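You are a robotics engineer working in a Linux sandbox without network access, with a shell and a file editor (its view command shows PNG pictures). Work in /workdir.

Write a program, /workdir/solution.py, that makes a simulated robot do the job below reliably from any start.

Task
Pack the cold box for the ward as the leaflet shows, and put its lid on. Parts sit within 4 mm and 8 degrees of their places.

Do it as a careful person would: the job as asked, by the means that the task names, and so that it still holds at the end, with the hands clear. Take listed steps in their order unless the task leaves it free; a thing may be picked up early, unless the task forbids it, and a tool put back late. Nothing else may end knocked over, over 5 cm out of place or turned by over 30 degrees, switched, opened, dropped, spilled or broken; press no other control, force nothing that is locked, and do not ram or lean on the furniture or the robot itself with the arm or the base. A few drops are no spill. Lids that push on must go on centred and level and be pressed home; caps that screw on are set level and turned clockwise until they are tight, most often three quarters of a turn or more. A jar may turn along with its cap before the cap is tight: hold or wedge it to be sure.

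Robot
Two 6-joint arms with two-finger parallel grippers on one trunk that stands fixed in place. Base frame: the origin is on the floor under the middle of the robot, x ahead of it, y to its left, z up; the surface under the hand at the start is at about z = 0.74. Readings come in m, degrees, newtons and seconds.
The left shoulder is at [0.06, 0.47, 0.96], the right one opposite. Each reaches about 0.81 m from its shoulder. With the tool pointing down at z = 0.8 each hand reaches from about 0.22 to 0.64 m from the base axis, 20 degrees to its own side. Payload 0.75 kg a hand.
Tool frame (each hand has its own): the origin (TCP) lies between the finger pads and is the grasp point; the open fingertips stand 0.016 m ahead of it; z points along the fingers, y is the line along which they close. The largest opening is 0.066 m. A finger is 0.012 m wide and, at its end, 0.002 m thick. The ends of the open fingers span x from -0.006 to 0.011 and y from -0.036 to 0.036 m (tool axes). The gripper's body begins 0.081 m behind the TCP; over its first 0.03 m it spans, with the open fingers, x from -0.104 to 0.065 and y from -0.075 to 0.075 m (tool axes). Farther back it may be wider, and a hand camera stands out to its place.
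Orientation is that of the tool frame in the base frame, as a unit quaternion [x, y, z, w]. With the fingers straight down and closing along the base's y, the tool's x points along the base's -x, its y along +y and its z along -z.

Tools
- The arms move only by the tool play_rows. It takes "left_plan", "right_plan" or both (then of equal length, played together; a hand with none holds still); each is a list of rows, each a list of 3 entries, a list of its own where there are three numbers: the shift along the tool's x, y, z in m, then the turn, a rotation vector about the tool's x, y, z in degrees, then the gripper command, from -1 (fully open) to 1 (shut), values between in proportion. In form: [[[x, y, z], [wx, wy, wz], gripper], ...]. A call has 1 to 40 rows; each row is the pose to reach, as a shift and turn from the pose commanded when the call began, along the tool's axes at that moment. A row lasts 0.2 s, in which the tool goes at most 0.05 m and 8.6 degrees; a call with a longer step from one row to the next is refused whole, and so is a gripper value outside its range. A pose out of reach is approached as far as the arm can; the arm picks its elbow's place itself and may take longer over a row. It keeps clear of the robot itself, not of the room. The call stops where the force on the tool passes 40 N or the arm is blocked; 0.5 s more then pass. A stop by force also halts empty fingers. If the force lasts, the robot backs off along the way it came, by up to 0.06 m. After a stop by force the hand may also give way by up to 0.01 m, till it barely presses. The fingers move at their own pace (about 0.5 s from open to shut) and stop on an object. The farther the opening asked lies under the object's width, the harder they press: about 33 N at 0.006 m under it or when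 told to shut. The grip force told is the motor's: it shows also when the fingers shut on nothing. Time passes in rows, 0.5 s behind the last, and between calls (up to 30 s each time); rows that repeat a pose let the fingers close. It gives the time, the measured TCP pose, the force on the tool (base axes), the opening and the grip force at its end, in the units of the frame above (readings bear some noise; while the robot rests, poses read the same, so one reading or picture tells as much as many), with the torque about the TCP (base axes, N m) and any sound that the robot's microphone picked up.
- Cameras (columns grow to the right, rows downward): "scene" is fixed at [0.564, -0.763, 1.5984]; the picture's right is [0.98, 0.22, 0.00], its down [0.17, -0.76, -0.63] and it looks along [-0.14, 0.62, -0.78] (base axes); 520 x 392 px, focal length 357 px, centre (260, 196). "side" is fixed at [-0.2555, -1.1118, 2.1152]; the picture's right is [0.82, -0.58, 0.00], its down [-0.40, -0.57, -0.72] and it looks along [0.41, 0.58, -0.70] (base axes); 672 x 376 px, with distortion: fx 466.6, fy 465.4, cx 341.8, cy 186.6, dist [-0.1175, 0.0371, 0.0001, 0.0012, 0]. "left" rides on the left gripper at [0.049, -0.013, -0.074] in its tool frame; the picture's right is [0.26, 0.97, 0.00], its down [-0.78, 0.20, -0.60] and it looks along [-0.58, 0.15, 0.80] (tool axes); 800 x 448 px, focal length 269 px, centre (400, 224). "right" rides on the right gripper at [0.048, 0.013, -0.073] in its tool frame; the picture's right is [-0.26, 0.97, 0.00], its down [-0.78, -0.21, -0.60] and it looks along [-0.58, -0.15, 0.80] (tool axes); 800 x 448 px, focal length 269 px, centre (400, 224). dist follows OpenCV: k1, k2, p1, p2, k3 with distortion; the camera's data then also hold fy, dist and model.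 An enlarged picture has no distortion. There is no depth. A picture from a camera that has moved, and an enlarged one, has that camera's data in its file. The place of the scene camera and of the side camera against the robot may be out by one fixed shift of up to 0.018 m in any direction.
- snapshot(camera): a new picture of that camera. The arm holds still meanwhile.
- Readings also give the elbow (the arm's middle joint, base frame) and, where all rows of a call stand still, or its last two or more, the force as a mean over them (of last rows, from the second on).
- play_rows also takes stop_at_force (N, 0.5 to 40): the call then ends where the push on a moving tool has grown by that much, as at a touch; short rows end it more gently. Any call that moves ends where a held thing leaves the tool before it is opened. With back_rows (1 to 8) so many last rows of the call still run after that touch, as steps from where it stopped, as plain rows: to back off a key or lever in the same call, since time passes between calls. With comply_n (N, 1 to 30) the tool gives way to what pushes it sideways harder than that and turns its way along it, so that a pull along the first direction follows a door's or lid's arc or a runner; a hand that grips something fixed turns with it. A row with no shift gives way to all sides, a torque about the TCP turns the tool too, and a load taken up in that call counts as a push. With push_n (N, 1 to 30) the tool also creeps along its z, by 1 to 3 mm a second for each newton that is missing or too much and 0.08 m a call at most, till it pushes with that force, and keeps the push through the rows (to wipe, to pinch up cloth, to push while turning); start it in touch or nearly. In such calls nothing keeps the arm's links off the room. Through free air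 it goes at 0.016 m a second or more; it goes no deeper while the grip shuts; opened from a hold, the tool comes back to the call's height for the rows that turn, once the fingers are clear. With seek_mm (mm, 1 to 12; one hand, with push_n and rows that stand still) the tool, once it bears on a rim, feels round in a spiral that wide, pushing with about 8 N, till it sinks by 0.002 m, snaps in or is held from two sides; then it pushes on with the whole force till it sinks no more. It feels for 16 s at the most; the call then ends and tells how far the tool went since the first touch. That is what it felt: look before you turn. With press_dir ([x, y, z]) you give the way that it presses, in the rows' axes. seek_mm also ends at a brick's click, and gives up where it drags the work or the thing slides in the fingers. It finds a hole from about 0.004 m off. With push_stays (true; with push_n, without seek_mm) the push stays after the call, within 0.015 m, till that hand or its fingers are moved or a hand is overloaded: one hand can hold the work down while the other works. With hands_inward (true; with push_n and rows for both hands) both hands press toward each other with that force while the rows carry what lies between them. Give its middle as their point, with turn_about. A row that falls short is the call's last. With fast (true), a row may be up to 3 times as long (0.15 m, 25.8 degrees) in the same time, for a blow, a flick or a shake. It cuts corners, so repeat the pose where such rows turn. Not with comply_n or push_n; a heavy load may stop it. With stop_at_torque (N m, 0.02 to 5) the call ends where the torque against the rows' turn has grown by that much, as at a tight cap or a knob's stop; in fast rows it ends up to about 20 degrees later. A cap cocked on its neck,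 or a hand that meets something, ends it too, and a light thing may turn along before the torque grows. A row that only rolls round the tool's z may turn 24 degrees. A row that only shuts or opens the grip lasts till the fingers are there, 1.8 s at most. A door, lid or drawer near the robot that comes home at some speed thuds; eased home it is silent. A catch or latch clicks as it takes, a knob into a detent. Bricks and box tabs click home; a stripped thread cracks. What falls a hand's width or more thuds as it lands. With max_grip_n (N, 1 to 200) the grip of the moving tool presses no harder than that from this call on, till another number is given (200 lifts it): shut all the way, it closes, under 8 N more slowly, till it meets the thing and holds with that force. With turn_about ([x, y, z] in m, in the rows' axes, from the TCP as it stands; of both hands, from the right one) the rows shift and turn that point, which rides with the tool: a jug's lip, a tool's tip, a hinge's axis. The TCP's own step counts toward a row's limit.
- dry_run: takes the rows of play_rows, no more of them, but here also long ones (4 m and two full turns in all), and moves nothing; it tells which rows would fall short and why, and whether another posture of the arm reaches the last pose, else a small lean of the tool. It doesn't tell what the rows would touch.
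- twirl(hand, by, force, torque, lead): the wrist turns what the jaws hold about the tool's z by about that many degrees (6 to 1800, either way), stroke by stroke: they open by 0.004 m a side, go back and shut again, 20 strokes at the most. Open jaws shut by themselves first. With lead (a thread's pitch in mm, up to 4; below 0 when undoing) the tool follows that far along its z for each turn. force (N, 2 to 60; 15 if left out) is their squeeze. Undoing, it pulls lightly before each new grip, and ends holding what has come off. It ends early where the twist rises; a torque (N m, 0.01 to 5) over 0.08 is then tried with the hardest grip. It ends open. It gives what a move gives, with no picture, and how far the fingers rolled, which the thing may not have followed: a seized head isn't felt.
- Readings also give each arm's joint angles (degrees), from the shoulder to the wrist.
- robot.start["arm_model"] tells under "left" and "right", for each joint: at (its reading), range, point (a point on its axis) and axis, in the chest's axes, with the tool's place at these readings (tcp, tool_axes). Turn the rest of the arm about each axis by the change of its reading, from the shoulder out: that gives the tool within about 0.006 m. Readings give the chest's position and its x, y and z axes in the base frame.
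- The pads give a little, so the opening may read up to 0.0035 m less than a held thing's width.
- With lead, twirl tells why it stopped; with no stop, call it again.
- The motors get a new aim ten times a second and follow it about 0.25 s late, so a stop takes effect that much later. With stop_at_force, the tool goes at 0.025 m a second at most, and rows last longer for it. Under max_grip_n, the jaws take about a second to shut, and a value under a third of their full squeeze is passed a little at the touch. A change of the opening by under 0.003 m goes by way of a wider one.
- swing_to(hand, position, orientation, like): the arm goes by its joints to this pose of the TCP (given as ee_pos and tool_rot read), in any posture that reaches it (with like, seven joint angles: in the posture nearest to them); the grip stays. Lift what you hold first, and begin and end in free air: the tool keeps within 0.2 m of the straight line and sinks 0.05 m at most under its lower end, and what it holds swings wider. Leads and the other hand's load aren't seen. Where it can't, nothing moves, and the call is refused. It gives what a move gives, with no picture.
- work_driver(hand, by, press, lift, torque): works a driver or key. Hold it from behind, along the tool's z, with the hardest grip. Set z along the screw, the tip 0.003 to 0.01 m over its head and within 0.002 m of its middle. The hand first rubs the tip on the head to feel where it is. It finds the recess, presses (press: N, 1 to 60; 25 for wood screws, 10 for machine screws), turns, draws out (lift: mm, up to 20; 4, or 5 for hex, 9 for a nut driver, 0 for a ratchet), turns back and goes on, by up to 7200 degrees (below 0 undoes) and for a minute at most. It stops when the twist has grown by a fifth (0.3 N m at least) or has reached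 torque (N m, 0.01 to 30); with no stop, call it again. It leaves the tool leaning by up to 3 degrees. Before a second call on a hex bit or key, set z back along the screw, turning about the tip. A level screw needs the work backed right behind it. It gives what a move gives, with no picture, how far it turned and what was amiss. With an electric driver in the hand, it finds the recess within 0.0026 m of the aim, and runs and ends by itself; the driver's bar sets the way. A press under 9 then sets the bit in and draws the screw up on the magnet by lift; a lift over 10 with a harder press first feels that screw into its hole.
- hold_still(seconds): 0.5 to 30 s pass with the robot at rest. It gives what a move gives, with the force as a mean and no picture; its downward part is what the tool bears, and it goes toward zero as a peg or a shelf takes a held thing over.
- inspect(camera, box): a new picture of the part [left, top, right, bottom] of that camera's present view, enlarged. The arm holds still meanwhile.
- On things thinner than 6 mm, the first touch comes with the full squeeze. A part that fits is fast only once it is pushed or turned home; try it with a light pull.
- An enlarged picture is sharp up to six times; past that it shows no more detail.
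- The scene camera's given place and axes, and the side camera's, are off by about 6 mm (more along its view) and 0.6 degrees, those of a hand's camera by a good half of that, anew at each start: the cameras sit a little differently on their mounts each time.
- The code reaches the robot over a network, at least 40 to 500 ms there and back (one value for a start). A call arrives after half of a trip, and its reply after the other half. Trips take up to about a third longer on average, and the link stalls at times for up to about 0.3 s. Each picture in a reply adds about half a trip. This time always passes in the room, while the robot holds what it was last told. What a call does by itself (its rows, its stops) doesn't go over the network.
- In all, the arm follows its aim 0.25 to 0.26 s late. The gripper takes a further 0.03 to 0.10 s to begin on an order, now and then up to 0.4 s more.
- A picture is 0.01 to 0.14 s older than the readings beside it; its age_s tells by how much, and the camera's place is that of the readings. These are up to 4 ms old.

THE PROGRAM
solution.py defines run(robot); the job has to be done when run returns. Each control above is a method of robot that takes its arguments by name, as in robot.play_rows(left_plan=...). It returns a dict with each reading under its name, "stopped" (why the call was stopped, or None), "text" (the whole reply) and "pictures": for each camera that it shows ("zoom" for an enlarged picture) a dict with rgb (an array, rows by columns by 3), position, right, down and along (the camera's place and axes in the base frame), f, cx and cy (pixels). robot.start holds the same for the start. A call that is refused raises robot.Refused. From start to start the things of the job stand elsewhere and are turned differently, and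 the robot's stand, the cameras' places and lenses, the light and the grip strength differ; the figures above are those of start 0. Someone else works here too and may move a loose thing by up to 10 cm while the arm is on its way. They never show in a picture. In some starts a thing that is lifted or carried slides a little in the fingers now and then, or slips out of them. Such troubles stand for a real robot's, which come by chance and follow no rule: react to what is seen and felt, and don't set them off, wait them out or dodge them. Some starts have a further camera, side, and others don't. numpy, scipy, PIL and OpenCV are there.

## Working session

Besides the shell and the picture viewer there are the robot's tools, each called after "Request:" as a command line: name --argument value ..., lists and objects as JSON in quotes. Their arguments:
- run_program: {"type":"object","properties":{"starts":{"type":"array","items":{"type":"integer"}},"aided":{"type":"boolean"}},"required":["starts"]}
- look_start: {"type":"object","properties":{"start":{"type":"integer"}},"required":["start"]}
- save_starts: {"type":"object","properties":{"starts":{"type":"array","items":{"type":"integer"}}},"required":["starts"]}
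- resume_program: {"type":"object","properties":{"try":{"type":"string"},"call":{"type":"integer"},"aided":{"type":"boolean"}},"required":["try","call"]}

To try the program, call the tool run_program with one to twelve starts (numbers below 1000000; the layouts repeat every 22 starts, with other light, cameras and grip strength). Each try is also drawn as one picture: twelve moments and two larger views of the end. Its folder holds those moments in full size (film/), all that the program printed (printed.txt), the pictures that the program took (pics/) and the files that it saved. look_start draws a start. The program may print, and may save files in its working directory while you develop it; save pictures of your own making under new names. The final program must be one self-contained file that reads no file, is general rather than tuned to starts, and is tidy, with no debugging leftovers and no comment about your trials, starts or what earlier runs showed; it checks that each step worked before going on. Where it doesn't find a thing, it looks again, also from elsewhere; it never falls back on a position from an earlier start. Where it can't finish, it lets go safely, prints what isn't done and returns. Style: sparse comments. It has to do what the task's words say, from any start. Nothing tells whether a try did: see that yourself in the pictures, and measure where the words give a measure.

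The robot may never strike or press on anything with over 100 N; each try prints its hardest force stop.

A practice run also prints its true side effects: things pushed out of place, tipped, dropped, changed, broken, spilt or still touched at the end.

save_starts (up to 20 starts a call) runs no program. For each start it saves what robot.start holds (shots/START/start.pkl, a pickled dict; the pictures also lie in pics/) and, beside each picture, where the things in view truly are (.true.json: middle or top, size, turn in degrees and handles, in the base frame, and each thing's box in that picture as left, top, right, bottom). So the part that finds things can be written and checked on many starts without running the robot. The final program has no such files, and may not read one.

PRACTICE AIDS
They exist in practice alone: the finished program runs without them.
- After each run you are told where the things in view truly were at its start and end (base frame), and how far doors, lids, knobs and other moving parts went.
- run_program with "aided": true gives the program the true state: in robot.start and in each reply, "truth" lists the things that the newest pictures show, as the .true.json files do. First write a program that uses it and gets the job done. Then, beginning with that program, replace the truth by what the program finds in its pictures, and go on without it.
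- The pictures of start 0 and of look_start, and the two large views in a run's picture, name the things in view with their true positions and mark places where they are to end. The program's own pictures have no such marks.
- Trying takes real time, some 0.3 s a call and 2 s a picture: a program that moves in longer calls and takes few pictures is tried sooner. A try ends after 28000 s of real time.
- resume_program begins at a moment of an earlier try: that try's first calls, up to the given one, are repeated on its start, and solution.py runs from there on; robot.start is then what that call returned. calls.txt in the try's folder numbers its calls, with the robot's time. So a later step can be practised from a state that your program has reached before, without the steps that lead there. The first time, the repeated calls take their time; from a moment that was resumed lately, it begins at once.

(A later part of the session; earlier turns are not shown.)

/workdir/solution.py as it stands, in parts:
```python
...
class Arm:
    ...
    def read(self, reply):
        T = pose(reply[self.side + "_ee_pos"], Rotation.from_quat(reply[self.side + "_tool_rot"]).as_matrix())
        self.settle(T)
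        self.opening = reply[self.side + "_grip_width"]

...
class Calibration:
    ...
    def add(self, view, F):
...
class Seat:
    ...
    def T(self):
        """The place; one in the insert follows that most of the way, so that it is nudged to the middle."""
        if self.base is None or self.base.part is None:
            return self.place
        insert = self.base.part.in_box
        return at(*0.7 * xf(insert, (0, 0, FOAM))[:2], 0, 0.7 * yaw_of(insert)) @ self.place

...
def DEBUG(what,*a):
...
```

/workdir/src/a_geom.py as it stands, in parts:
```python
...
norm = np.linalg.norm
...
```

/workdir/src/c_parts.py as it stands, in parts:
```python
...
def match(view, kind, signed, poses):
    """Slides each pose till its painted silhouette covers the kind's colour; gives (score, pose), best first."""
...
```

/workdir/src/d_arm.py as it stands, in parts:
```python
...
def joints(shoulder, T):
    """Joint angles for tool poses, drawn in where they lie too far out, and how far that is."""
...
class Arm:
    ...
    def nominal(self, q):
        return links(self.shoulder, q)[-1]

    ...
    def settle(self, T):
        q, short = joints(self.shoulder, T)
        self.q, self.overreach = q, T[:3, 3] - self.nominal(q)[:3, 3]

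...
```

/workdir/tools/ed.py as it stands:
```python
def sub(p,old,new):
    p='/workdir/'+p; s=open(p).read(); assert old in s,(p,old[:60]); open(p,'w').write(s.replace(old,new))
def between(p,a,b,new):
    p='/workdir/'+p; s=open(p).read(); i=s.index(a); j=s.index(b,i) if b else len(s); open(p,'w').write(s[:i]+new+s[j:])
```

```bash
cd /workdir && cat > mkfinal.sh <<'EOF'
#!/bin/sh
cd /workdir && cat src/*.py | grep -v 'if DEBUG: DEBUG' > solution.py && python3 -c "import solution"
EOF
chmod +x mkfinal.sh && ./mkfinal.sh && wc solution.py && grep -n -i "debug" solution.py; python3 -m pyflakes solution.py 2>&1 | head; awk 'length>140' solution.py | wc -l; awk 'length>120' solution.py | wc -l
python3 - <<'EOF'
import ast,collections,re
src=open('/workdir/solution.py').read()
t=ast.parse(src)
names=collections.Counter(re.findall(r'[A-Za-z_][A-Za-z_0-9]*',src))
defs=set()
for n in ast.walk(t):
    if isinstance(n,(ast.FunctionDef,ast.ClassDef)): defs.add(n.name)
    if isinstance(n,ast.Name) and isinstance(n.ctx,ast.Store): defs.add(n.id)
    if isinstance(n,ast.Attribute) and isinstance(n.ctx,ast.Store): defs.add(n.attr)
    if isinstance(n,ast.arg): defs.add(n.arg)
print([d for d in defs if names[d]<2])
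# locals stored but never loaded; attributes stored but never loaded
for f in ast.walk(t):
    if isinstance(f,ast.FunctionDef):
        st={n.id for n in ast.walk(f) if isinstance(n,ast.Name) and isinstance(n.ctx,ast.Store)}|{a.arg for a in f.args.args}
        ld={n.id for n in ast.walk(f) if isinstance(n,ast.Name) and isinstance(n.ctx,ast.Load)}
        u=st-ld-{'_','self'}
        if u: print(f.name,u)
st={n.attr for n in ast.walk(t) if isinstance(n,ast.Attribute) and isinstance(n.ctx,ast.Store)}
ld={n.attr for n in ast.walk(t) if isinstance(n,ast.Attribute) and isinstance(n.ctx,ast.Load)}
print(st-ld)
EOF
```

```text
  2082  12844 100187 solution.py
python3.13: No module named pyflakes
6
60
[]
settle {'short'}
set()
```

```bash
cd /workdir && for s in $(seq 242 253); do echo "$s: $(tail -n 2 runs/024_start$s/printed.txt | tr '\n' ' ') $(grep -c SLIPPED runs/024_start$s/debug.txt)"; done; grep -l SLIPPED runs/024_*/debug.txt; sed -n 1,60p src/d_arm.py | sed -n 22,52p; sed -n 45,75p src/f_plan.py
```

```text
242: The cold box is packed and closed. calls 260 t 399 cpu 35  0
243: The cold box is packed and closed. calls 241 t 482 cpu 33  1
244: The cold box is packed and closed. calls 287 t 473 cpu 54  1
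245: The cold box is packed and closed. calls 289 t 501 cpu 52  0
246: The cold box is packed and closed. calls 259 t 446 cpu 52  0
247: The cold box is packed and closed. calls 292 t 498 cpu 65  1
248: The cold box is packed and closed. calls 322 t 618 cpu 49  0
249: The cold box is packed and closed. calls 284 t 586 cpu 65  0
250: The cold box is packed and closed. calls 263 t 447 cpu 51  0
251: The cold box is packed and closed. calls 290 t 403 cpu 39  0
252: The cold box is packed and closed. calls 262 t 418 cpu 33  0
253: The cold box is packed and closed. calls 277 t 454 cpu 40  0
runs/024_start243/debug.txt
runs/024_start244/debug.txt
runs/024_start247/debug.txt
class Slipped(Exception):
    pass


def links(shoulder, q):
    """Frames behind each joint, and the tool's."""
    T, out = pose(shoulder), []
    for i, step in enumerate([(0, 0, 0), UPPER, (0, 0, 0), (0, 0, FOREARM), (0, 0, 0), (0, 0, HAND)]):
        T = T @ rot(JOINTS[i], q[..., i])
        out.append(T)
        T = T @ pose(step)
    return out + [T]


def joints(shoulder, T):
    """Joint angles for tool poses, drawn in where they lie too far out, and how far that is."""
    w = T[..., :3, 3] - HAND * T[..., :3, 2] - shoulder
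    r, z, a = np.hypot(w[..., 0], w[..., 1]), w[..., 2], norm(UPPER)
    short = np.maximum(r - np.sqrt(np.maximum(LONGEST ** 2 - z * z, 0.01)), 0)
    r = r - short
    e = np.arccos(np.clip((r * r + z * z - a * a - FOREARM ** 2) / (2 * a * FOREARM), -1, 1))
    lean = np.arctan2(r, z) - np.arctan2(FOREARM * np.sin(e), a + FOREARM * np.cos(e))
    turn, lean, e = np.degrees([np.arctan2(w[..., 1], w[..., 0]), lean, e])
    M = rot("y", -lean - e) @ rot("z", -turn) @ T
    wrist = np.degrees([np.arctan2(M[..., 1, 2], M[..., 0, 2]), np.arccos(np.clip(M[..., 2, 2], -1, 1)),
                        np.arctan2(M[..., 2, 1], -M[..., 2, 0])])
    return np.stack([turn, lean - BEND, e + BEND, *wrist], -1), short


def strain(q, short):
    """How awkward postures are; infinite where they will not do."""
def nearing(G, widths, parts):
    """Cost of bringing the hand to these grasps, opened wide and opened only a little."""
    paths = [backed(G, d) for d in (0, 0.02, 0.04, APPROACH)] + [raised(G, CARRY)]
    wide = crowding(paths, widths + SLACK, parts, 0.012)
    narrow, some = np.full(len(G), np.inf), wide > 4
    narrow[some] = 4 + crowding([P[some] for P in paths], widths[some] + TIGHT, parts, 0.012, least=0.0)
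    return np.array([wide, narrow])


def table_costs(arm, kind, T, parts=None, only=True):
    """Cost of each grasp for taking a part from this pose or leaving it there; without parts, a quick guess."""
    G, cost = grasp_poses(kind, T)
    ok = np.isfinite(cost) & only & (tilt_of(G) > 120)
    cost = np.where(ok, cost, np.inf)
    cost[ok] += posture(arm, G[ok], CARRY) + 0.3 * arm.strain(backed(G[ok], APPROACH))
    if parts is not None:
        ok = np.isfinite(cost)
        cost[ok] += nearing(G[ok], (kind.widths[:, None] + 0 * ok)[ok], parts).min(0)
    return cost


def folded(kind, cost):
    """Costs of grasps with the part turned the best of its equal ways."""
    return np.min([np.roll(cost, k * len(cost) // kind.turns, 0) for k in range(kind.turns)], 0)


class Seat:
    """A part's place in the box's frame. Each gate is a narrow entry on the way down to it:
    its height over the place, the sideways offset at which it is passed, and the error allowed there."""

    def __init__(self, kind, place, gates, neighbours, base=None):
```

```bash
cd /workdir && python3 - <<'EOF'
exec(open('tools/ed.py').read())
sub('src/d_arm.py','''        q, short = joints(self.shoulder, T)
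        self.q, self.overreach = q, T[:3, 3] - self.nominal(q)[:3, 3]''','''        self.q = joints(self.shoulder, T)[0]
        self.overreach = T[:3, 3] - self.nominal(self.q)[:3, 3]''')
EOF
./mkfinal.sh && grep -n -i "debug" solution.py; awk 'length>140 {print FILENAME": "FNR": "length}' src/*.py; md5sum solution.py; cp solution.py exp/final_025.py
```

```text
src/c_parts.py: 13: 147
src/c_parts.py: 59: 147
src/c_parts.py: 150: 154
src/c_parts.py: 154: 144
src/d_arm.py: 347: 143
src/f_plan.py: 161: 144
fd4197e465fe7af546aeb94227ef037c  solution.py
```

Request:
run_program --starts '[254,255,256,257,258,259,260,261,262,263,264,265]' --aided false

```text
start 254: the program ran to its end; ended at 520 s after 267 calls; force stops 1, the hardest at 40 N; side effects: none; picture: runs/025_start254/film.png
truly, at the start (base frame, m): cold box middle [0.547, 0.161, 0.79], turned -95.0 degrees; vial insert middle [0.559, 0.47, 0.782], turned 75.0 degrees; insulin vial middle [0.366, 0.41, 0.769], turned 113.0 degrees; insulin vial middle [0.371, 0.214, 0.769], turned 130.0 degrees; insulin vial middle [0.396, 0.527, 0.769], turned -60.0 degrees; temperature logger middle [0.332, 0.265, 0.77], turned -168.0 degrees; cool pack middle [0.573, -0.352, 0.777], turned -51.0 degrees; cool pack middle [0.547, -0.208, 0.783], turned 97.0 degrees; cold box lid middle [0.464, -0.065, 0.769], turned 179.0 degrees; cold dose board middle [0.525, 0.385, 0.749], turned -90.0 degrees; cool pack board middle [0.507, -0.14, 0.743], turned -90.0 degrees
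truly, at the end (base frame, m): cold box middle [0.548, 0.16, 0.79], turned -95.0 degrees; vial insert middle [0.548, 0.161, 0.792], turned -94.0 degrees; insulin vial middle [0.575, 0.128, 0.793], turned -5.0 degrees; insulin vial middle [0.521, 0.192, 0.793], turned 153.0 degrees; insulin vial middle [0.579, 0.189, 0.793], turned -154.0 degrees; temperature logger middle [0.515, 0.134, 0.794], turned -95.0 degrees; cool pack middle [0.557, 0.237, 0.793], turned -95.0 degrees; cool pack middle [0.543, 0.081, 0.793], turned 85.0 degrees; cold box lid middle [0.548, 0.16, 0.855], turned 85.0 degrees; cold dose board middle [0.525, 0.385, 0.749], turned -90.0 degrees
The cold box is packed and closed.

start 255: the program ran to its end; ended at 701 s after 478 calls; force stops 0; side effects: none; picture: runs/025_start255/film.png
truly, at the start (base frame, m): cold box middle [0.525, 0.05, 0.79], turned -90.0 degrees; vial insert middle [0.593, 0.36, 0.782], turned 36.0 degrees; insulin vial middle [0.348, 0.304, 0.769], turned -174.0 degrees; insulin vial middle [0.373, 0.102, 0.769], turned 173.0 degrees; insulin vial middle [0.625, 0.197, 0.775], turned -165.0 degrees; temperature logger middle [0.38, 0.043, 0.77], turned -15.0 degrees; cool pack middle [0.461, -0.313, 0.783], turned 123.0 degrees; cool pack middle [0.56, -0.397, 0.777], turned 79.0 degrees; cold box lid middle [0.53, -0.169, 0.769], turned 0.0 degrees; cool pack board middle [0.525, -0.225, 0.743], turned -90.0 degrees; cold dose board middle [0.528, 0.287, 0.749], turned -98.0 degrees
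truly, at the end (base frame, m): cold box middle [0.312, 0.014, 0.79], turned -87.0 degrees; vial insert middle [0.312, 0.013, 0.792], turned -88.0 degrees; insulin vial middle [0.34, 0.044, 0.793], turned 56.0 degrees; insulin vial middle [0.281, 0.042, 0.793], turned -146.0 degrees; insulin vial middle [0.343, -0.017, 0.793], turned -179.0 degrees; cool pack middle [0.307, 0.091, 0.793], turned -87.0 degrees; cool pack middle [0.314, -0.064, 0.793], turned 93.0 degrees; cold box lid middle [0.311, 0.014, 0.855], turned 93.0 degrees; cold dose board middle [0.528, 0.287, 0.749], turned -98.0 degrees; cool pack board middle [0.525, -0.225, 0.743], turned -90.0 degrees
The cold box is packed and closed.

start 256: the program ran to its end; ended at 437 s after 262 calls; force stops 0; side effects: none; picture: runs/025_start256/film.png
truly, at the start (base frame, m): cold box middle [0.527, 0.092, 0.79], turned -91.0 degrees; vial insert middle [0.583, 0.483, 0.78], turned -82.0 degrees; insulin vial middle [0.381, 0.199, 0.769], turned 51.0 degrees; insulin vial middle [0.339, 0.362, 0.769], turned -51.0 degrees; insulin vial middle [0.372, 0.298, 0.769], turned 138.0 degrees; temperature logger middle [0.638, 0.183, 0.77], turned 77.0 degrees; cool pack middle [0.444, -0.359, 0.78], turned 177.0 degrees; cool pack middle [0.596, -0.247, 0.783], turned -67.0 degrees; cold box lid middle [0.53, -0.119, 0.769], turned 0.0 degrees; cool pack board middle [0.525, -0.175, 0.743], turned -90.0 degrees
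truly, at the end (base frame, m): cold box middle [0.308, 0.013, 0.79], turned -90.0 degrees; vial insert middle [0.307, 0.012, 0.792], turned -90.0 degrees; insulin vial middle [0.278, 0.043, 0.793], turned 91.0 degrees; insulin vial middle [0.336, 0.042, 0.793], turned -21.0 degrees; insulin vial middle [0.336, -0.018, 0.793], turned 169.0 degrees; cool pack middle [0.309, -0.064, 0.793], turned -90.0 degrees; cool pack middle [0.306, 0.092, 0.793], turned 90.0 degrees; cold box lid middle [0.307, 0.013, 0.855], turned 90.0 degrees; cold dose board middle [0.539, 0.353, 0.749], turned -99.0 degrees
The cold box is packed and closed.

start 257: the program ran to its end; ended at 432 s after 254 calls; force stops 0; side effects: none; picture: runs/025_start257/film.png
truly, at the start (base frame, m): cold box middle [0.555, 0.016, 0.79], turned -2.0 degrees; vial insert middle [0.592, 0.397, 0.781], turned -92.0 degrees; insulin vial middle [0.42, 0.33, 0.775], turned -155.0 degrees; insulin vial middle [0.397, 0.022, 0.769], turned -131.0 degrees; insulin vial middle [0.486, 0.412, 0.769], turned 65.0 degrees; temperature logger middle [0.306, 0.342, 0.77], turned 162.0 degrees; cool pack middle [0.505, -0.275, 0.783], turned -90.0 degrees; cool pack middle [0.55, -0.43, 0.777], turned -57.0 degrees; cold box lid middle [0.53, -0.169, 0.769], turned 0.0 degrees; cool pack board middle [0.525, -0.225, 0.743], turned -90.0 degrees
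truly, at the end (base frame, m): cold box middle [0.332, 0.004, 0.79], turned 14.0 degrees; vial insert middle [0.333, 0.004, 0.792], turned 14.0 degrees; insulin vial middle [0.354, 0.041, 0.793], turned 149.0 degrees; insulin vial middle [0.297, 0.026, 0.793], turned 164.0 degrees; insulin vial middle [0.312, -0.032, 0.793], turned -7.0 degrees; temperature logger middle [0.37, -0.017, 0.794], turned 14.0 degrees; cool pack middle [0.257, -0.014, 0.793], turned -166.0 degrees; cool pack middle [0.41, 0.023, 0.793], turned 14.0 degrees; cold box lid middle [0.333, 0.005, 0.855], turned 14.0 degrees; cold dose board middle [0.525, 0.285, 0.749], turned -90.0 degrees; cool pack board middle [0.525, -0.225, 0.743], turned -90.0 degrees
The cold box is packed and closed.

start 258: the program ran to its end; ended at 486 s after 303 calls; force stops 0; side effects: none; picture: runs/025_start258/film.png
truly, at the start (base frame, m): cold box middle [0.545, 0.021, 0.79], turned 1.0 degrees; vial insert middle [0.639, 0.348, 0.781], turned -108.0 degrees; insulin vial middle [0.376, 0.224, 0.769], turned 30.0 degrees; insulin vial middle [0.727, 0.153, 0.755], turned 93.0 degrees; insulin vial middle [0.45, -0.096, 0.769], turned -131.0 degrees; temperature logger middle [0.408, 0.339, 0.77], turned 15.0 degrees; cool pack middle [0.555, -0.325, 0.783], turned -90.0 degrees; cool pack middle [0.416, -0.4, 0.75], turned -174.0 degrees; cold box lid middle [0.58, -0.219, 0.769], turned 0.0 degrees; cool pack board middle [0.575, -0.275, 0.743], turned -90.0 degrees
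truly, at the end (base frame, m): cold box middle [0.336, 0.005, 0.79], turned 15.0 degrees; vial insert middle [0.337, 0.004, 0.792], turned 15.0 degrees; insulin vial middle [0.3, 0.024, 0.793], turned 9.0 degrees; insulin vial middle [0.357, 0.041, 0.793], turned -162.0 degrees; insulin vial middle [0.315, -0.033, 0.793], turned -128.0 degrees; temperature logger middle [0.375, -0.018, 0.794], turned 15.0 degrees; cool pack middle [0.262, -0.014, 0.793], turned -165.0 degrees; cool pack middle [0.412, 0.025, 0.793], turned 15.0 degrees; cold box lid middle [0.337, 0.005, 0.855], turned 15.0 degrees; cool pack board middle [0.575, -0.275, 0.743], turned -90.0 degrees
The cold box is packed and closed.

start 259: the program ran to its end; ended at 418 s after 257 calls; force stops 0; side effects: none; picture: runs/025_start259/film.png
truly, at the start (base frame, m): cold box middle [0.525, 0.024, 0.79], turned -168.0 degrees; vial insert middle [0.506, 0.423, 0.781], turned -127.0 degrees; insulin vial middle [0.315, 0.217, 0.769], turned 19.0 degrees; insulin vial middle [0.546, 0.321, 0.775], turned -54.0 degrees; insulin vial middle [0.593, 0.222, 0.775], turned -59.0 degrees; temperature logger middle [0.409, 0.209, 0.746], turned 108.0 degrees; cool pack middle [0.505, -0.275, 0.783], turned -90.0 degrees; cool pack middle [0.552, -0.407, 0.78], turned 28.0 degrees; cold box lid middle [0.53, -0.169, 0.769], turned 0.0 degrees; cold dose board middle [0.535, 0.305, 0.749], turned -78.0 degrees; cool pack board middle [0.525, -0.225, 0.743], turned -90.0 degrees
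truly, at the end (base frame, m): cold box middle [0.342, 0.014, 0.79], turned -165.0 degrees; vial insert middle [0.343, 0.015, 0.792], turned -165.0 degrees; insulin vial middle [0.381, -0.007, 0.793], turned -72.0 degrees; insulin vial middle [0.365, 0.051, 0.793], turned -109.0 degrees; insulin vial middle [0.322, -0.023, 0.793], turned -116.0 degrees; temperature logger middle [0.307, 0.037, 0.794], turned 15.0 degrees; cool pack middle [0.419, 0.036, 0.793], turned -165.0 degrees; cool pack middle [0.267, -0.003, 0.793], turned 15.0 degrees; cold box lid middle [0.342, 0.014, 0.855], turned 15.0 degrees; cold dose board middle [0.535, 0.305, 0.749], turned -78.0 degrees; cool pack board middle [0.525, -0.225, 0.743], turned -90.0 degrees
The cold box is packed and closed.

start 260: the program ran to its end; ended at 417 s after 251 calls; force stops 0; side effects: none; picture: runs/025_start260/film.png
truly, at the start (base frame, m): cold box middle [0.525, 0.05, 0.79], turned -90.0 degrees; vial insert middle [0.605, 0.385, 0.782], turned -4.0 degrees; insulin vial middle [0.387, 0.385, 0.769], turned 121.0 degrees; insulin vial middle [0.587, 0.196, 0.775], turned -28.0 degrees; insulin vial middle [0.364, 0.287, 0.769], turned 9.0 degrees; temperature logger middle [0.386, -0.068, 0.77], turned -103.0 degrees; cool pack middle [0.59, -0.506, 0.777], turned 54.0 degrees; cool pack middle [0.474, -0.293, 0.783], turned 86.0 degrees; cold box lid middle [0.53, -0.169, 0.769], turned 0.0 degrees; cold dose board middle [0.525, 0.285, 0.749], turned -90.0 degrees
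truly, at the end (base frame, m): cold box middle [0.307, 0.011, 0.79], turned -89.0 degrees; vial insert middle [0.306, 0.013, 0.792], turned -89.0 degrees; insulin vial middle [0.334, 0.044, 0.793], turned -40.0 degrees; insulin vial middle [0.336, -0.016, 0.793], turned -16.0 degrees; insulin vial middle [0.276, 0.042, 0.793], turned 34.0 degrees; temperature logger middle [0.275, -0.019, 0.794], turned -89.0 degrees; cool pack middle [0.311, -0.066, 0.793], turned 91.0 degrees; cold box lid middle [0.306, 0.012, 0.855], turned 91.0 degrees; cold dose board middle [0.525, 0.285, 0.749], turned -90.0 degrees; cool pack board middle [0.525, -0.225, 0.743], turned -90.0 degrees
The cold box is packed and closed.

start 261: the program ran to its end; ended at 624 s after 291 calls; force stops 0; side effects: none; picture: runs/025_start261/film.png
truly, at the start (base frame, m): cold box middle [0.575, 0.0, 0.79], turned -90.0 degrees; vial insert middle [0.646, 0.314, 0.782], turned -96.0 degrees; insulin vial middle [0.368, 0.233, 0.769], turned -57.0 degrees; insulin vial middle [0.434, 0.074, 0.769], turned -54.0 degrees; insulin vial middle [0.656, 0.154, 0.775], turned -74.0 degrees; temperature logger middle [0.422, 0.264, 0.77], turned 165.0 degrees; cool pack middle [0.388, -0.099, 0.777], turned 175.0 degrees; cool pack middle [0.589, -0.477, 0.777], turned -33.0 degrees; cold box lid middle [0.58, -0.219, 0.769], turned 0.0 degrees; cold dose board middle [0.576, 0.238, 0.749], turned -84.0 degrees
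truly, at the end (base frame, m): cold box middle [0.304, 0.0, 0.79], turned -106.0 degrees; vial insert middle [0.304, 0.0, 0.792], turned -105.0 degrees; insulin vial middle [0.341, 0.022, 0.793], turned 128.0 degrees; insulin vial middle [0.283, 0.036, 0.793], turned -104.0 degrees; temperature logger middle [0.268, -0.022, 0.794], turned -105.0 degrees; cool pack middle [0.285, -0.075, 0.793], turned -106.0 degrees; cool pack middle [0.327, 0.076, 0.793], turned 74.0 degrees; cold box lid middle [0.303, 0.0, 0.855], turned 74.0 degrees; cool pack board middle [0.575, -0.275, 0.743], turned -90.0 degrees; cold dose board middle [0.576, 0.238, 0.749], turned -84.0 degrees
The cold box is packed and closed.

start 262: the program ran to its end; ended at 423 s after 274 calls; force stops 0; side effects: none; picture: runs/025_start262/film.png
truly, at the start (base frame, m): cold box middle [0.383, 0.155, 0.79], turned -165.0 degrees; vial insert middle [0.583, 0.504, 0.781], turned -26.0 degrees; insulin vial middle [0.654, 0.165, 0.769], turned -153.0 degrees; insulin vial middle [0.571, 0.26, 0.769], turned -137.0 degrees; insulin vial middle [0.379, 0.501, 0.769], turned 155.0 degrees; temperature logger middle [0.611, 0.048, 0.77], turned -15.0 degrees; cool pack middle [0.555, -0.224, 0.783], turned 103.0 degrees; cool pack middle [0.571, -0.344, 0.777], turned -86.0 degrees; cold box lid middle [0.53, -0.069, 0.769], turned 0.0 degrees; cold dose board middle [0.525, 0.385, 0.749], turned -90.0 degrees; cool pack board middle [0.525, -0.125, 0.743], turned -90.0 degrees
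truly, at the end (base frame, m): cold box middle [0.303, 0.011, 0.79], turned -107.0 degrees; vial insert middle [0.302, 0.013, 0.792], turned -107.0 degrees; insulin vial middle [0.321, -0.024, 0.793], turned 159.0 degrees; insulin vial middle [0.282, 0.05, 0.793], turned -145.0 degrees; insulin vial middle [0.341, 0.032, 0.793], turned 136.0 degrees; temperature logger middle [0.266, -0.006, 0.794], turned -107.0 degrees; cool pack middle [0.326, 0.087, 0.793], turned 72.0 degrees; cool pack middle [0.281, -0.064, 0.793], turned -107.0 degrees; cold box lid middle [0.304, 0.011, 0.855], turned 73.0 degrees; cold dose board middle [0.525, 0.385, 0.749], turned -90.0 degrees
The cold box is packed and closed.

start 263: the program ran to its end; ended at 464 s after 274 calls; force stops 0; side effects: none; picture: runs/025_start263/film.png
truly, at the start (base frame, m): cold box middle [0.435, 0.118, 0.79], turned 173.0 degrees; vial insert middle [0.558, 0.481, 0.779], turned 10.0 degrees; insulin vial middle [0.365, 0.448, 0.769], turned -173.0 degrees; insulin vial middle [0.586, 0.038, 0.769], turned 61.0 degrees; insulin vial middle [0.604, 0.132, 0.769], turned -153.0 degrees; temperature logger middle [0.615, 0.187, 0.77], turned -75.0 degrees; cool pack middle [0.57, -0.437, 0.777], turned -131.0 degrees; cool pack middle [0.6, -0.258, 0.783], turned -173.0 degrees; cold box lid middle [0.546, -0.082, 0.769], turned -175.0 degrees; cool pack board middle [0.517, -0.165, 0.743], turned -91.0 degrees; cold dose board middle [0.541, 0.334, 0.749], turned -92.0 degrees
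truly, at the end (base frame, m): cold box middle [0.326, 0.053, 0.79], turned -159.0 degrees; vial insert middle [0.328, 0.053, 0.792], turned -159.0 degrees; insulin vial middle [0.345, 0.093, 0.793], turned 131.0 degrees; insulin vial middle [0.311, 0.014, 0.793], turned -30.0 degrees; insulin vial middle [0.367, 0.036, 0.793], turned -179.0 degrees; temperature logger middle [0.29, 0.07, 0.794], turned -159.0 degrees; cool pack middle [0.254, 0.026, 0.793], turned -159.0 degrees; cool pack middle [0.4, 0.085, 0.793], turned -159.0 degrees; cold box lid middle [0.326, 0.052, 0.855], turned -159.0 degrees; cold dose board middle [0.541, 0.334, 0.749], turned -92.0 degrees
The cold box is packed and closed.

start 264: the program ran to its end; ended at 405 s after 242 calls; force stops 0; side effects: none; picture: runs/025_start264/film.png
truly, at the start (base frame, m): cold box middle [0.468, -0.058, 0.79], turned -177.0 degrees; vial insert middle [0.568, 0.215, 0.782], turned -90.0 degrees; insulin vial middle [0.43, 0.162, 0.775], turned 93.0 degrees; insulin vial middle [0.555, 0.117, 0.775], turned 173.0 degrees; insulin vial middle [0.624, 0.361, 0.769], turned -68.0 degrees; temperature logger middle [0.545, 0.071, 0.77], turned 64.0 degrees; cool pack middle [0.505, -0.375, 0.783], turned -90.0 degrees; cool pack middle [0.505, -0.532, 0.777], turned 80.0 degrees; cold box lid middle [0.53, -0.269, 0.769], turned 0.0 degrees; cold dose board middle [0.525, 0.185, 0.749], turned -90.0 degrees; cool pack board middle [0.525, -0.325, 0.743], turned -90.0 degrees
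truly, at the end (base frame, m): cold box middle [0.344, -0.04, 0.79], turned -165.0 degrees; vial insert middle [0.345, -0.041, 0.792], turned -165.0 degrees; insulin vial middle [0.366, -0.004, 0.793], turned 38.0 degrees; insulin vial middle [0.381, -0.063, 0.793], turned 172.0 degrees; insulin vial middle [0.323, -0.077, 0.793], turned -144.0 degrees; temperature logger middle [0.309, -0.019, 0.794], turned 16.0 degrees; cool pack middle [0.269, -0.061, 0.793], turned -165.0 degrees; cool pack middle [0.42, -0.02, 0.793], turned -165.0 degrees; cold box lid middle [0.345, -0.041, 0.855], turned 15.0 degrees; cool pack board middle [0.525, -0.325, 0.743], turned -90.0 degrees
The cold box is packed and closed.

start 265: the program ran to its end; ended at 401 s after 261 calls; force stops 0; side effects: none; picture: runs/025_start265/film.png
truly, at the start (base frame, m): cold box middle [0.485, -0.087, 0.79], turned -173.0 degrees; vial insert middle [0.568, 0.215, 0.782], turned -90.0 degrees; insulin vial middle [0.614, 0.416, 0.769], turned 5.0 degrees; insulin vial middle [0.549, 0.069, 0.769], turned -83.0 degrees; insulin vial middle [0.364, 0.256, 0.769], turned 137.0 degrees; temperature logger middle [0.468, 0.061, 0.77], turned -69.0 degrees; cool pack middle [0.536, -0.551, 0.777], turned -49.0 degrees; cool pack middle [0.343, -0.282, 0.777], turned 165.0 degrees; cold box lid middle [0.53, -0.269, 0.769], turned 0.0 degrees; cold dose board middle [0.525, 0.185, 0.749], turned -90.0 degrees; cool pack board middle [0.525, -0.325, 0.743], turned -90.0 degrees
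truly, at the end (base frame, m): cold box middle [0.346, -0.007, 0.79], turned -144.0 degrees; vial insert middle [0.345, -0.006, 0.792], turned -144.0 degrees; insulin vial middle [0.351, 0.036, 0.793], turned -48.0 degrees; insulin vial middle [0.338, -0.049, 0.793], turned -107.0 degrees; insulin vial middle [0.387, -0.014, 0.793], turned -162.0 degrees; temperature logger middle [0.304, 0.0, 0.794], turned -144.0 degrees; cool pack middle [0.283, -0.052, 0.793], turned 36.0 degrees; cool pack middle [0.409, 0.04, 0.793], turned 36.0 degrees; cold box lid middle [0.347, -0.007, 0.855], turned 36.0 degrees; cool pack board middle [0.525, -0.325, 0.743], turned -90.0 degrees
The cold box is packed and closed.
```

```bash
cd /workdir && ls runs/025_start255 && ls runs/025_start255/film && ls runs/025_start255/pics | tail -8 && head -5 runs/025_start255/calls.txt && cat runs/025_start255/printed.txt; cat tools/final.py
```

```text
calls.txt
film
film.png
pics
printed.txt
solution.py
00_0s.png
01_25s.png
02_82s.png
03_111s.png
04_141s.png
05_179s.png
06_237s.png
07_298s.png
08_370s.png
09_464s.png
10_582s.png
11_701s.png
510_left.json
510_left.png
512_left.json
512_left.png
514_left.json
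514_left.png
520_left.json
520_left.png
1 5.6 s play_rows
2 10.9 s play_rows
3 11.0 s snapshot
4 13.9 s play_rows
5 14.0 s snapshot
The cold box is packed and closed.
exec(open('/workdir/tools/dbg.py').read())
PL={'cool pack':[(78,0,53),(-78,0,53)],'vial insert':[(0,0,52)],'insulin vial':[(30,30,53),(-30,30,53),(-30,-30,53)],'temperature logger':[(30,-30,54)],'cold box lid':[(0,0,115)]}
for d in sorted(glob.glob('/workdir/runs/%s_start*'%sys.argv[1]),key=lambda d:int(d.split('start')[1])):
    L=pickle.load(open(d+'/log.pkl','rb')); hist={}
    for e in L:
        tr=e['reply'].get('truth') or []
        b=[t for t in tr if t['name']=='cold box']
        if not b or e['call']!='snapshot': continue
        B=at(*b[0]['centre'][:2],TABLE,b[0]['yaw'])
        for t in tr:
            p=xf(inv(B),t['centre'])*1e3
            for k,q in enumerate(PL.get(t['name'],[])):
                if norm(p-q)<9: hist.setdefault((t['name'],k),[]).append(np.append(p-q,[wrap(2*(t['yaw']-b[0]['yaw']))/2*('vial'!=t['name'][-4:]),t['tilt']]))
    M={k:np.mean(h[-2:],0) for k,h in hist.items()}
    print(d.split('_')[-1].ljust(8),' '.join('%s(%.0f,%.0f,%.0f)%.1f'%(n.split()[-1][:3],*m[:3],norm(m[:3]))+('!' if max(abs(m[3:]))>2.5 else '') for (n,k),m in M.items()).replace('-0','0'))
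```

View /workdir/runs/025_start255/film.png

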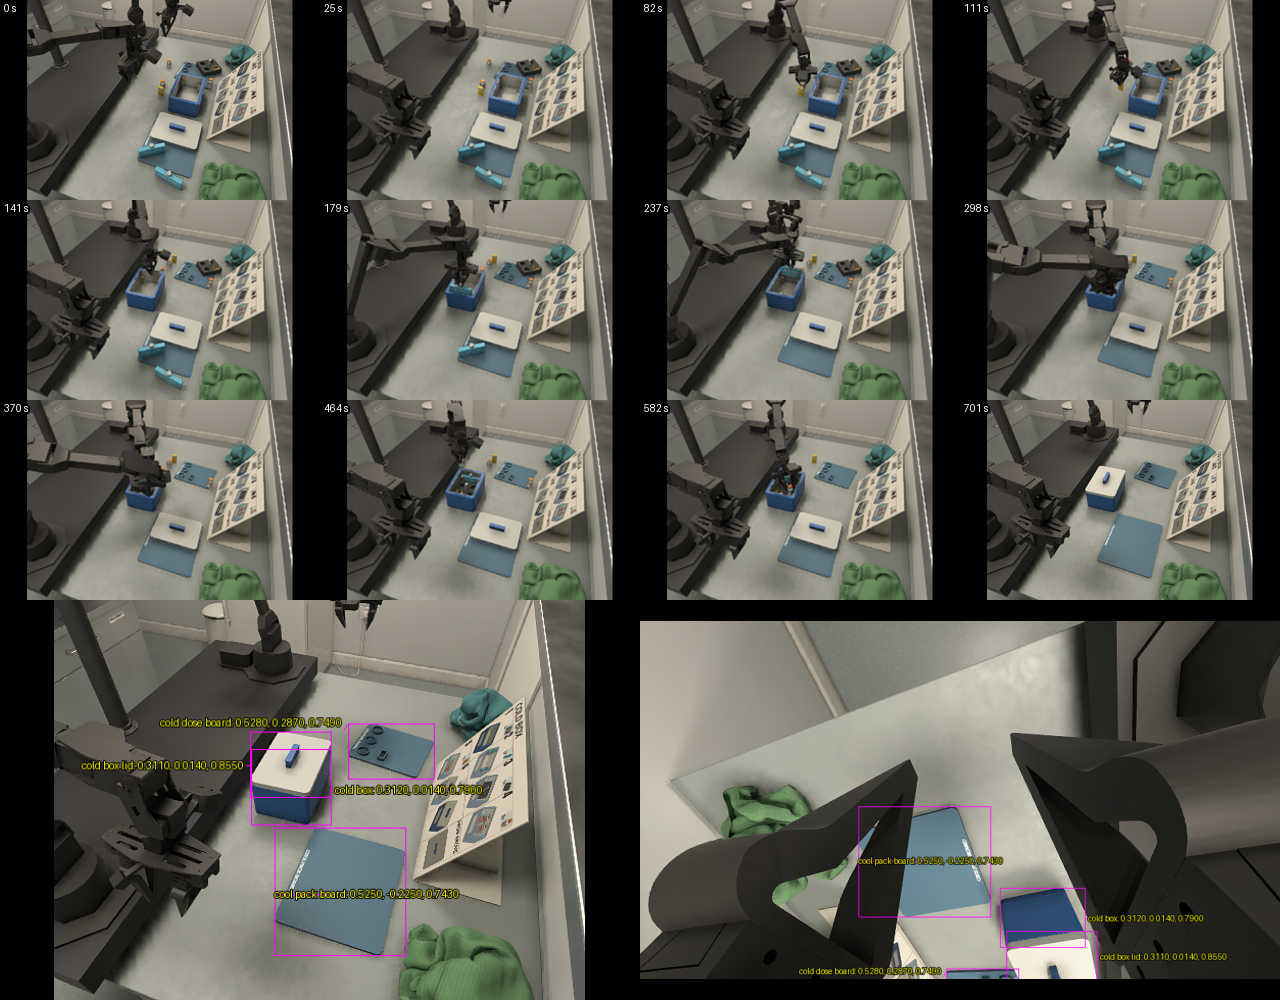

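```bash
cd /workdir && cat > tools/ends.py <<'EOF'
"""usage: ends.py < text with 'start N' and 'truly, at the end' lines"""
import re,sys,numpy as np
PL={'cool pack':[(78,0,53),(-78,0,53)],'vial insert':[(0,0,52)],'insulin vial':[(30,30,53),(-30,30,53),(-30,-30,53)],'temperature logger':[(30,-30,54)],'cold box lid':[(0,0,115)]}
for line in sys.stdin:
    m=re.match(r'(\d+):(.*)',line)
    if not m: continue
    it=[(n.strip(),np.array([float(x),float(y),float(z)]),float(a)) for n,x,y,z,a in re.findall(r'([a-z ]+?) middle \[([-\d.]+), ([-\d.]+), ([-\d.]+)\], turned ([-\d.]+)',m[2])]
    _,c,a=it[0]; R=np.array([[np.cos(np.radians(a)),np.sin(np.radians(a)),0],[-np.sin(np.radians(a)),np.cos(np.radians(a)),0],[0,0,1]])
    out=[];n_=0
    for n,p,y in it[1:]:
        if n not in PL: continue
        q=R@(p-[c[0],c[1],.74])*1e3; e=min(np.linalg.norm(q-t) for t in PL[n]); n_+=1
        dy=0 if n=='insulin vial' else abs((y-a+180)%360-180) if n=='vial insert' else abs((y-a+90)%180-90)
        out.append('%s %.1f/%d'%(n.split()[-1][:3],e,dy))
    print(m[1],n_,'of 8:',', '.join(out))
EOF
python3 tools/ends.py <<'EOF'
254: cold box middle [0.548, 0.16, 0.79], turned -95.0 degrees; vial insert middle [0.548, 0.161, 0.792], turned -94.0 degrees; insulin vial middle [0.575, 0.128, 0.793], turned -5.0 degrees; insulin vial middle [0.521, 0.192, 0.793], turned 153.0 degrees; insulin vial middle [0.579, 0.189, 0.793], turned -154.0 degrees; temperature logger middle [0.515, 0.134, 0.794], turned -95.0 degrees; cool pack middle [0.557, 0.237, 0.793], turned -95.0 degrees; cool pack middle [0.543, 0.081, 0.793], turned 85.0 degrees; cold box lid middle [0.548, 0.16, 0.855], turned 85.0 degrees
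255: cold box middle [0.312, 0.014, 0.79], turned -87.0 degrees; vial insert middle [0.312, 0.013, 0.792], turned -88.0 degrees; insulin vial middle [0.34, 0.044, 0.793], turned 56.0 degrees; insulin vial middle [0.281, 0.042, 0.793], turned -146.0 degrees; insulin vial middle [0.343, -0.017, 0.793], turned -179.0 degrees; cool pack middle [0.307, 0.091, 0.793], turned -87.0 degrees; cool pack middle [0.314, -0.064, 0.793], turned 93.0 degrees; cold box lid middle [0.311, 0.014, 0.855], turned 93.0 degrees
256: cold box middle [0.308, 0.013, 0.79], turned -90.0 degrees; vial insert middle [0.307, 0.012, 0.792], turned -90.0 degrees; insulin vial middle [0.278, 0.043, 0.793], turned 91.0 degrees; insulin vial middle [0.336, 0.042, 0.793], turned -21.0 degrees; insulin vial middle [0.336, -0.018, 0.793], turned 169.0 degrees; cool pack middle [0.309, -0.064, 0.793], turned -90.0 degrees; cool pack middle [0.306, 0.092, 0.793], turned 90.0 degrees; cold box lid middle [0.307, 0.013, 0.855], turned 90.0 degrees
257: cold box middle [0.332, 0.004, 0.79], turned 14.0 degrees; vial insert middle [0.333, 0.004, 0.792], turned 14.0 degrees; insulin vial middle [0.354, 0.041, 0.793], turned 149.0 degrees; insulin vial middle [0.297, 0.026, 0.793], turned 164.0 degrees; insulin vial middle [0.312, -0.032, 0.793], turned -7.0 degrees; temperature logger middle [0.37, -0.017, 0.794], turned 14.0 degrees; cool pack middle [0.257, -0.014, 0.793], turned -166.0 degrees; cool pack middle [0.41, 0.023, 0.793], turned 14.0 degrees; cold box lid middle [0.333, 0.005, 0.855], turned 14.0 degrees
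258: cold box middle [0.336, 0.005, 0.79], turned 15.0 degrees; vial insert middle [0.337, 0.004, 0.792], turned 15.0 degrees; insulin vial middle [0.3, 0.024, 0.793], turned 9.0 degrees; insulin vial middle [0.357, 0.041, 0.793], turned -162.0 degrees; insulin vial middle [0.315, -0.033, 0.793], turned -128.0 degrees; temperature logger middle [0.375, -0.018, 0.794], turned 15.0 degrees; cool pack middle [0.262, -0.014, 0.793], turned -165.0 degrees; cool pack middle [0.412, 0.025, 0.793], turned 15.0 degrees; cold box lid middle [0.337, 0.005, 0.855], turned 15.0 degrees
259: cold box middle [0.342, 0.014, 0.79], turned -165.0 degrees; vial insert middle [0.343, 0.015, 0.792], turned -165.0 degrees; insulin vial middle [0.381, -0.007, 0.793], turned -72.0 degrees; insulin vial middle [0.365, 0.051, 0.793], turned -109.0 degrees; insulin vial middle [0.322, -0.023, 0.793], turned -116.0 degrees; temperature logger middle [0.307, 0.037, 0.794], turned 15.0 degrees; cool pack middle [0.419, 0.036, 0.793], turned -165.0 degrees; cool pack middle [0.267, -0.003, 0.793], turned 15.0 degrees; cold box lid middle [0.342, 0.014, 0.855], turned 15.0 degrees
260: cold box middle [0.307, 0.011, 0.79], turned -89.0 degrees; vial insert middle [0.306, 0.013, 0.792], turned -89.0 degrees; insulin vial middle [0.334, 0.044, 0.793], turned -40.0 degrees; insulin vial middle [0.336, -0.016, 0.793], turned -16.0 degrees; insulin vial middle [0.276, 0.042, 0.793], turned 34.0 degrees; temperature logger middle [0.275, -0.019, 0.794], turned -89.0 degrees; cool pack middle [0.311, -0.066, 0.793], turned 91.0 degrees; cold box lid middle [0.306, 0.012, 0.855], turned 91.0 degrees
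261: cold box middle [0.304, 0.0, 0.79], turned -106.0 degrees; vial insert middle [0.304, 0.0, 0.792], turned -105.0 degrees; insulin vial middle [0.341, 0.022, 0.793], turned 128.0 degrees; insulin vial middle [0.283, 0.036, 0.793], turned -104.0 degrees; temperature logger middle [0.268, -0.022, 0.794], turned -105.0 degrees; cool pack middle [0.285, -0.075, 0.793], turned -106.0 degrees; cool pack middle [0.327, 0.076, 0.793], turned 74.0 degrees; cold box lid middle [0.303, 0.0, 0.855], turned 74.0 degrees
262: cold box middle [0.303, 0.011, 0.79], turned -107.0 degrees; vial insert middle [0.302, 0.013, 0.792], turned -107.0 degrees; insulin vial middle [0.321, -0.024, 0.793], turned 159.0 degrees; insulin vial middle [0.282, 0.05, 0.793], turned -145.0 degrees; insulin vial middle [0.341, 0.032, 0.793], turned 136.0 degrees; temperature logger middle [0.266, -0.006, 0.794], turned -107.0 degrees; cool pack middle [0.326, 0.087, 0.793], turned 72.0 degrees; cool pack middle [0.281, -0.064, 0.793], turned -107.0 degrees; cold box lid middle [0.304, 0.011, 0.855], turned 73.0 degrees
263: cold box middle [0.326, 0.053, 0.79], turned -159.0 degrees; vial insert middle [0.328, 0.053, 0.792], turned -159.0 degrees; insulin vial middle [0.345, 0.093, 0.793], turned 131.0 degrees; insulin vial middle [0.311, 0.014, 0.793], turned -30.0 degrees; insulin vial middle [0.367, 0.036, 0.793], turned -179.0 degrees; temperature logger middle [0.29, 0.07, 0.794], turned -159.0 degrees; cool pack middle [0.254, 0.026, 0.793], turned -159.0 degrees; cool pack middle [0.4, 0.085, 0.793], turned -159.0 degrees; cold box lid middle [0.326, 0.052, 0.855], turned -159.0 degrees
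264: cold box middle [0.344, -0.04, 0.79], turned -165.0 degrees; vial insert middle [0.345, -0.041, 0.792], turned -165.0 degrees; insulin vial middle [0.366, -0.004, 0.793], turned 38.0 degrees; insulin vial middle [0.381, -0.063, 0.793], turned 172.0 degrees; insulin vial middle [0.323, -0.077, 0.793], turned -144.0 degrees; temperature logger middle [0.309, -0.019, 0.794], turned 16.0 degrees; cool pack middle [0.269, -0.061, 0.793], turned -165.0 degrees; cool pack middle [0.42, -0.02, 0.793], turned -165.0 degrees; cold box lid middle [0.345, -0.041, 0.855], turned 15.0 degrees
265: cold box middle [0.346, -0.007, 0.79], turned -144.0 degrees; vial insert middle [0.345, -0.006, 0.792], turned -144.0 degrees; insulin vial middle [0.351, 0.036, 0.793], turned -48.0 degrees; insulin vial middle [0.338, -0.049, 0.793], turned -107.0 degrees; insulin vial middle [0.387, -0.014, 0.793], turned -162.0 degrees; temperature logger middle [0.304, 0.0, 0.794], turned -144.0 degrees; cool pack middle [0.283, -0.052, 0.793], turned 36.0 degrees; cool pack middle [0.409, 0.04, 0.793], turned 36.0 degrees; cold box lid middle [0.347, -0.007, 0.855], turned 36.0 degrees
EOF
for s in 255 256 260 261; do echo $s $(ls runs/025_start$s/pics/*.png | tail -14 | xargs -n1 basename | tr '\n' ' '); done; ls runs/025_start255/pics/*.png | xargs -n1 basename | sed 's/.png//;s/_left/L/;s/_right/R/' | tr '\n' ' '
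```

```text
254 8 of 8: ins 1.0/1, via 0.6/0, via 0.6/0, via 2.3/0, log 1.4/0, pac 2.3/0, pac 2.2/0, lid 0.0/0
255 7 of 8: ins 1.0/1, via 1.6/0, via 0.7/0, via 2.7/0, pac 1.3/0, pac 2.1/0, lid 1.0/0
256 7 of 8: ins 1.4/0, via 0.0/0, via 2.2/0, via 2.2/0, pac 1.4/0, pac 2.2/0, lid 1.0/0
257 8 of 8: ins 1.0/0, via 0.7/0, via 1.4/0, via 1.9/0, log 1.8/0, pac 1.1/0, pac 2.3/0, lid 1.4/0
258 8 of 8: ins 1.4/0, via 2.3/0, via 0.8/0, via 1.3/0, log 2.9/0, pac 1.8/0, pac 0.7/0, lid 1.0/0
259 8 of 8: ins 1.4/0, via 2.3/0, via 1.8/0, via 1.2/0, log 2.5/0, pac 2.5/0, pac 3.2/0, lid 0.0/0
260 7 of 8: ins 2.2/0, via 3.5/0, via 2.9/0, via 1.6/0, log 2.6/0, pac 2.8/0, lid 1.4/0
261 7 of 8: ins 0.0/1, via 1.4/0, via 1.2/0, log 1.8/1, pac 2.5/0, pac 1.8/0, lid 1.0/0
262 8 of 8: ins 2.2/0, via 3.1/0, via 1.9/0, via 1.2/0, log 3.0/0, pac 1.4/1, pac 0.9/0, lid 1.0/0
263 8 of 8: ins 2.0/0, via 2.1/0, via 2.3/0, via 2.3/0, log 2.8/0, pac 1.3/0, pac 4.2/0, lid 1.0/0
264 8 of 8: ins 1.4/0, via 1.1/0, via 1.8/0, via 0.3/0, log 1.8/1, pac 0.9/0, pac 0.7/0, lid 1.4/0
265 8 of 8: ins 1.4/0, via 2.0/0, via 1.4/0, via 1.0/0, log 0.4/0, pac 0.9/0, pac 1.2/0, lid 1.0/0
255 479_left.png 481_left.png 483_left.png 485_left.png 492_left.png 494_left.png 496_left.png 498_left.png 501_right.png 506_right.png 510_left.png 512_left.png 514_left.png 520_left.png
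256 253_left.png 256_left.png 258_left.png 260_left.png 262_left.png 267_left.png 269_left.png 271_left.png 275_right.png 281_right.png 284_left.png 287_left.png 289_left.png 295_left.png
260 240_right.png 245_right.png 247_right.png 250_right.png 252_right.png 259_right.png 261_right.png 263_right.png 269_right.png 272_left.png 274_left.png 276_left.png 278_left.png 285_left.png
261 286_left.png 288_left.png 290_left.png 292_left.png 294_left.png 299_left.png 301_left.png 303_left.png 307_right.png 313_right.png 316_left.png 318_left.png 320_left.png 327_left.png
000L 000R 000_scene 000_side 005R 007R 010R 012R 015R 017L 020L 022L 025L 027L 030L 037L 039L 049L 055L 057L 066L 080R 083R 088R 091R 094R 096R 098R 100R 103R 105R 109R 111R 114R 118R 120R 129R 132R 137R 140R 143R 145L 147R 148L 150R 151L 154R 156R 158R 167R 170L 177L 179L 182L 185R 187L 188R 190L 191R 193L 195L 197L 201L 204L 208L 210L 212L 219L 226L 233L 235L 238L 241R 243L 244R 246L 247R 249L 251L 255L 257L 259L 264L 266L 268L 270L 272L 279L 286L 291L 294L 297L 299R 301L 302R 304L 305R 307L 309L 311L 322L 325L 330L 333L 336L 338L 340L 342L 346L 348L 352L 354L 360L 363L 365L 369L 371L 373L 375L 381L 384L 390L 392L 394L 396L 402L 405L 410L 412L 415L 417L 419L 421L 423L 427L 429L 434L 436L 438L 443L 446L 448L 450L 452L 454L 458L 460L 462L 464L 471L 473L 479L 481L 483L 485L 492L 494L 496L 498L 501R 506R 510L 512L 514L 520L 
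```

```bash
cd /workdir && cat > tools/mont.py <<'EOF'
import sys,glob,cv2,numpy as np
out=[]
for spec in sys.argv[2:]:
    run,ns=spec.split(':')
    for n in ns.split(','):
        f=glob.glob('/workdir/runs/%s/pics/%03d_*.png'%(run,int(n)))[0]
        im=cv2.imread(f); im=cv2.resize(im,(600,336),interpolation=cv2.INTER_AREA)
        cv2.putText(im,run[-3:]+' '+f.split('/')[-1][:-4],(5,18),0,0.6,(0,255,255),2); out.append(im)
c=int(sys.argv[1])
while len(out)%c: out.append(0*out[0])
cv2.imwrite('/workdir/view/a.png',np.vstack([np.hstack(out[i:i+c]) for i in range(0,len(out),c)]))
EOF
for s in 255 256 260 261; do echo $s $(ls runs/025_start$s/pics/*.png | tail -22 | xargs -n1 basename | sed 's/.png//;s/_left/L/;s/_right/R/'| tr '\n' ' '); done
python3 tools/mont.py 2 025_start255:498,501 025_start256:271,275 025_start260:263,269 025_start261:303,307
```

```text
255 452L 454L 458L 460L 462L 464L 471L 473L 479L 481L 483L 485L 492L 494L 496L 498L 501R 506R 510L 512L 514L 520L
256 229L 231L 233L 235L 240L 243L 248L 250L 253L 256L 258L 260L 262L 267L 269L 271L 275R 281R 284L 287L 289L 295L
260 211L 214L 220L 222L 225L 228L 230L 236L 240R 245R 247R 250R 252R 259R 261R 263R 269R 272L 274L 276L 278L 285L
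261 261L 263L 265L 267L 270L 276L 278L 283L 286L 288L 290L 292L 294L 299L 301L 303L 307R 313R 316L 318L 320L 327L
```

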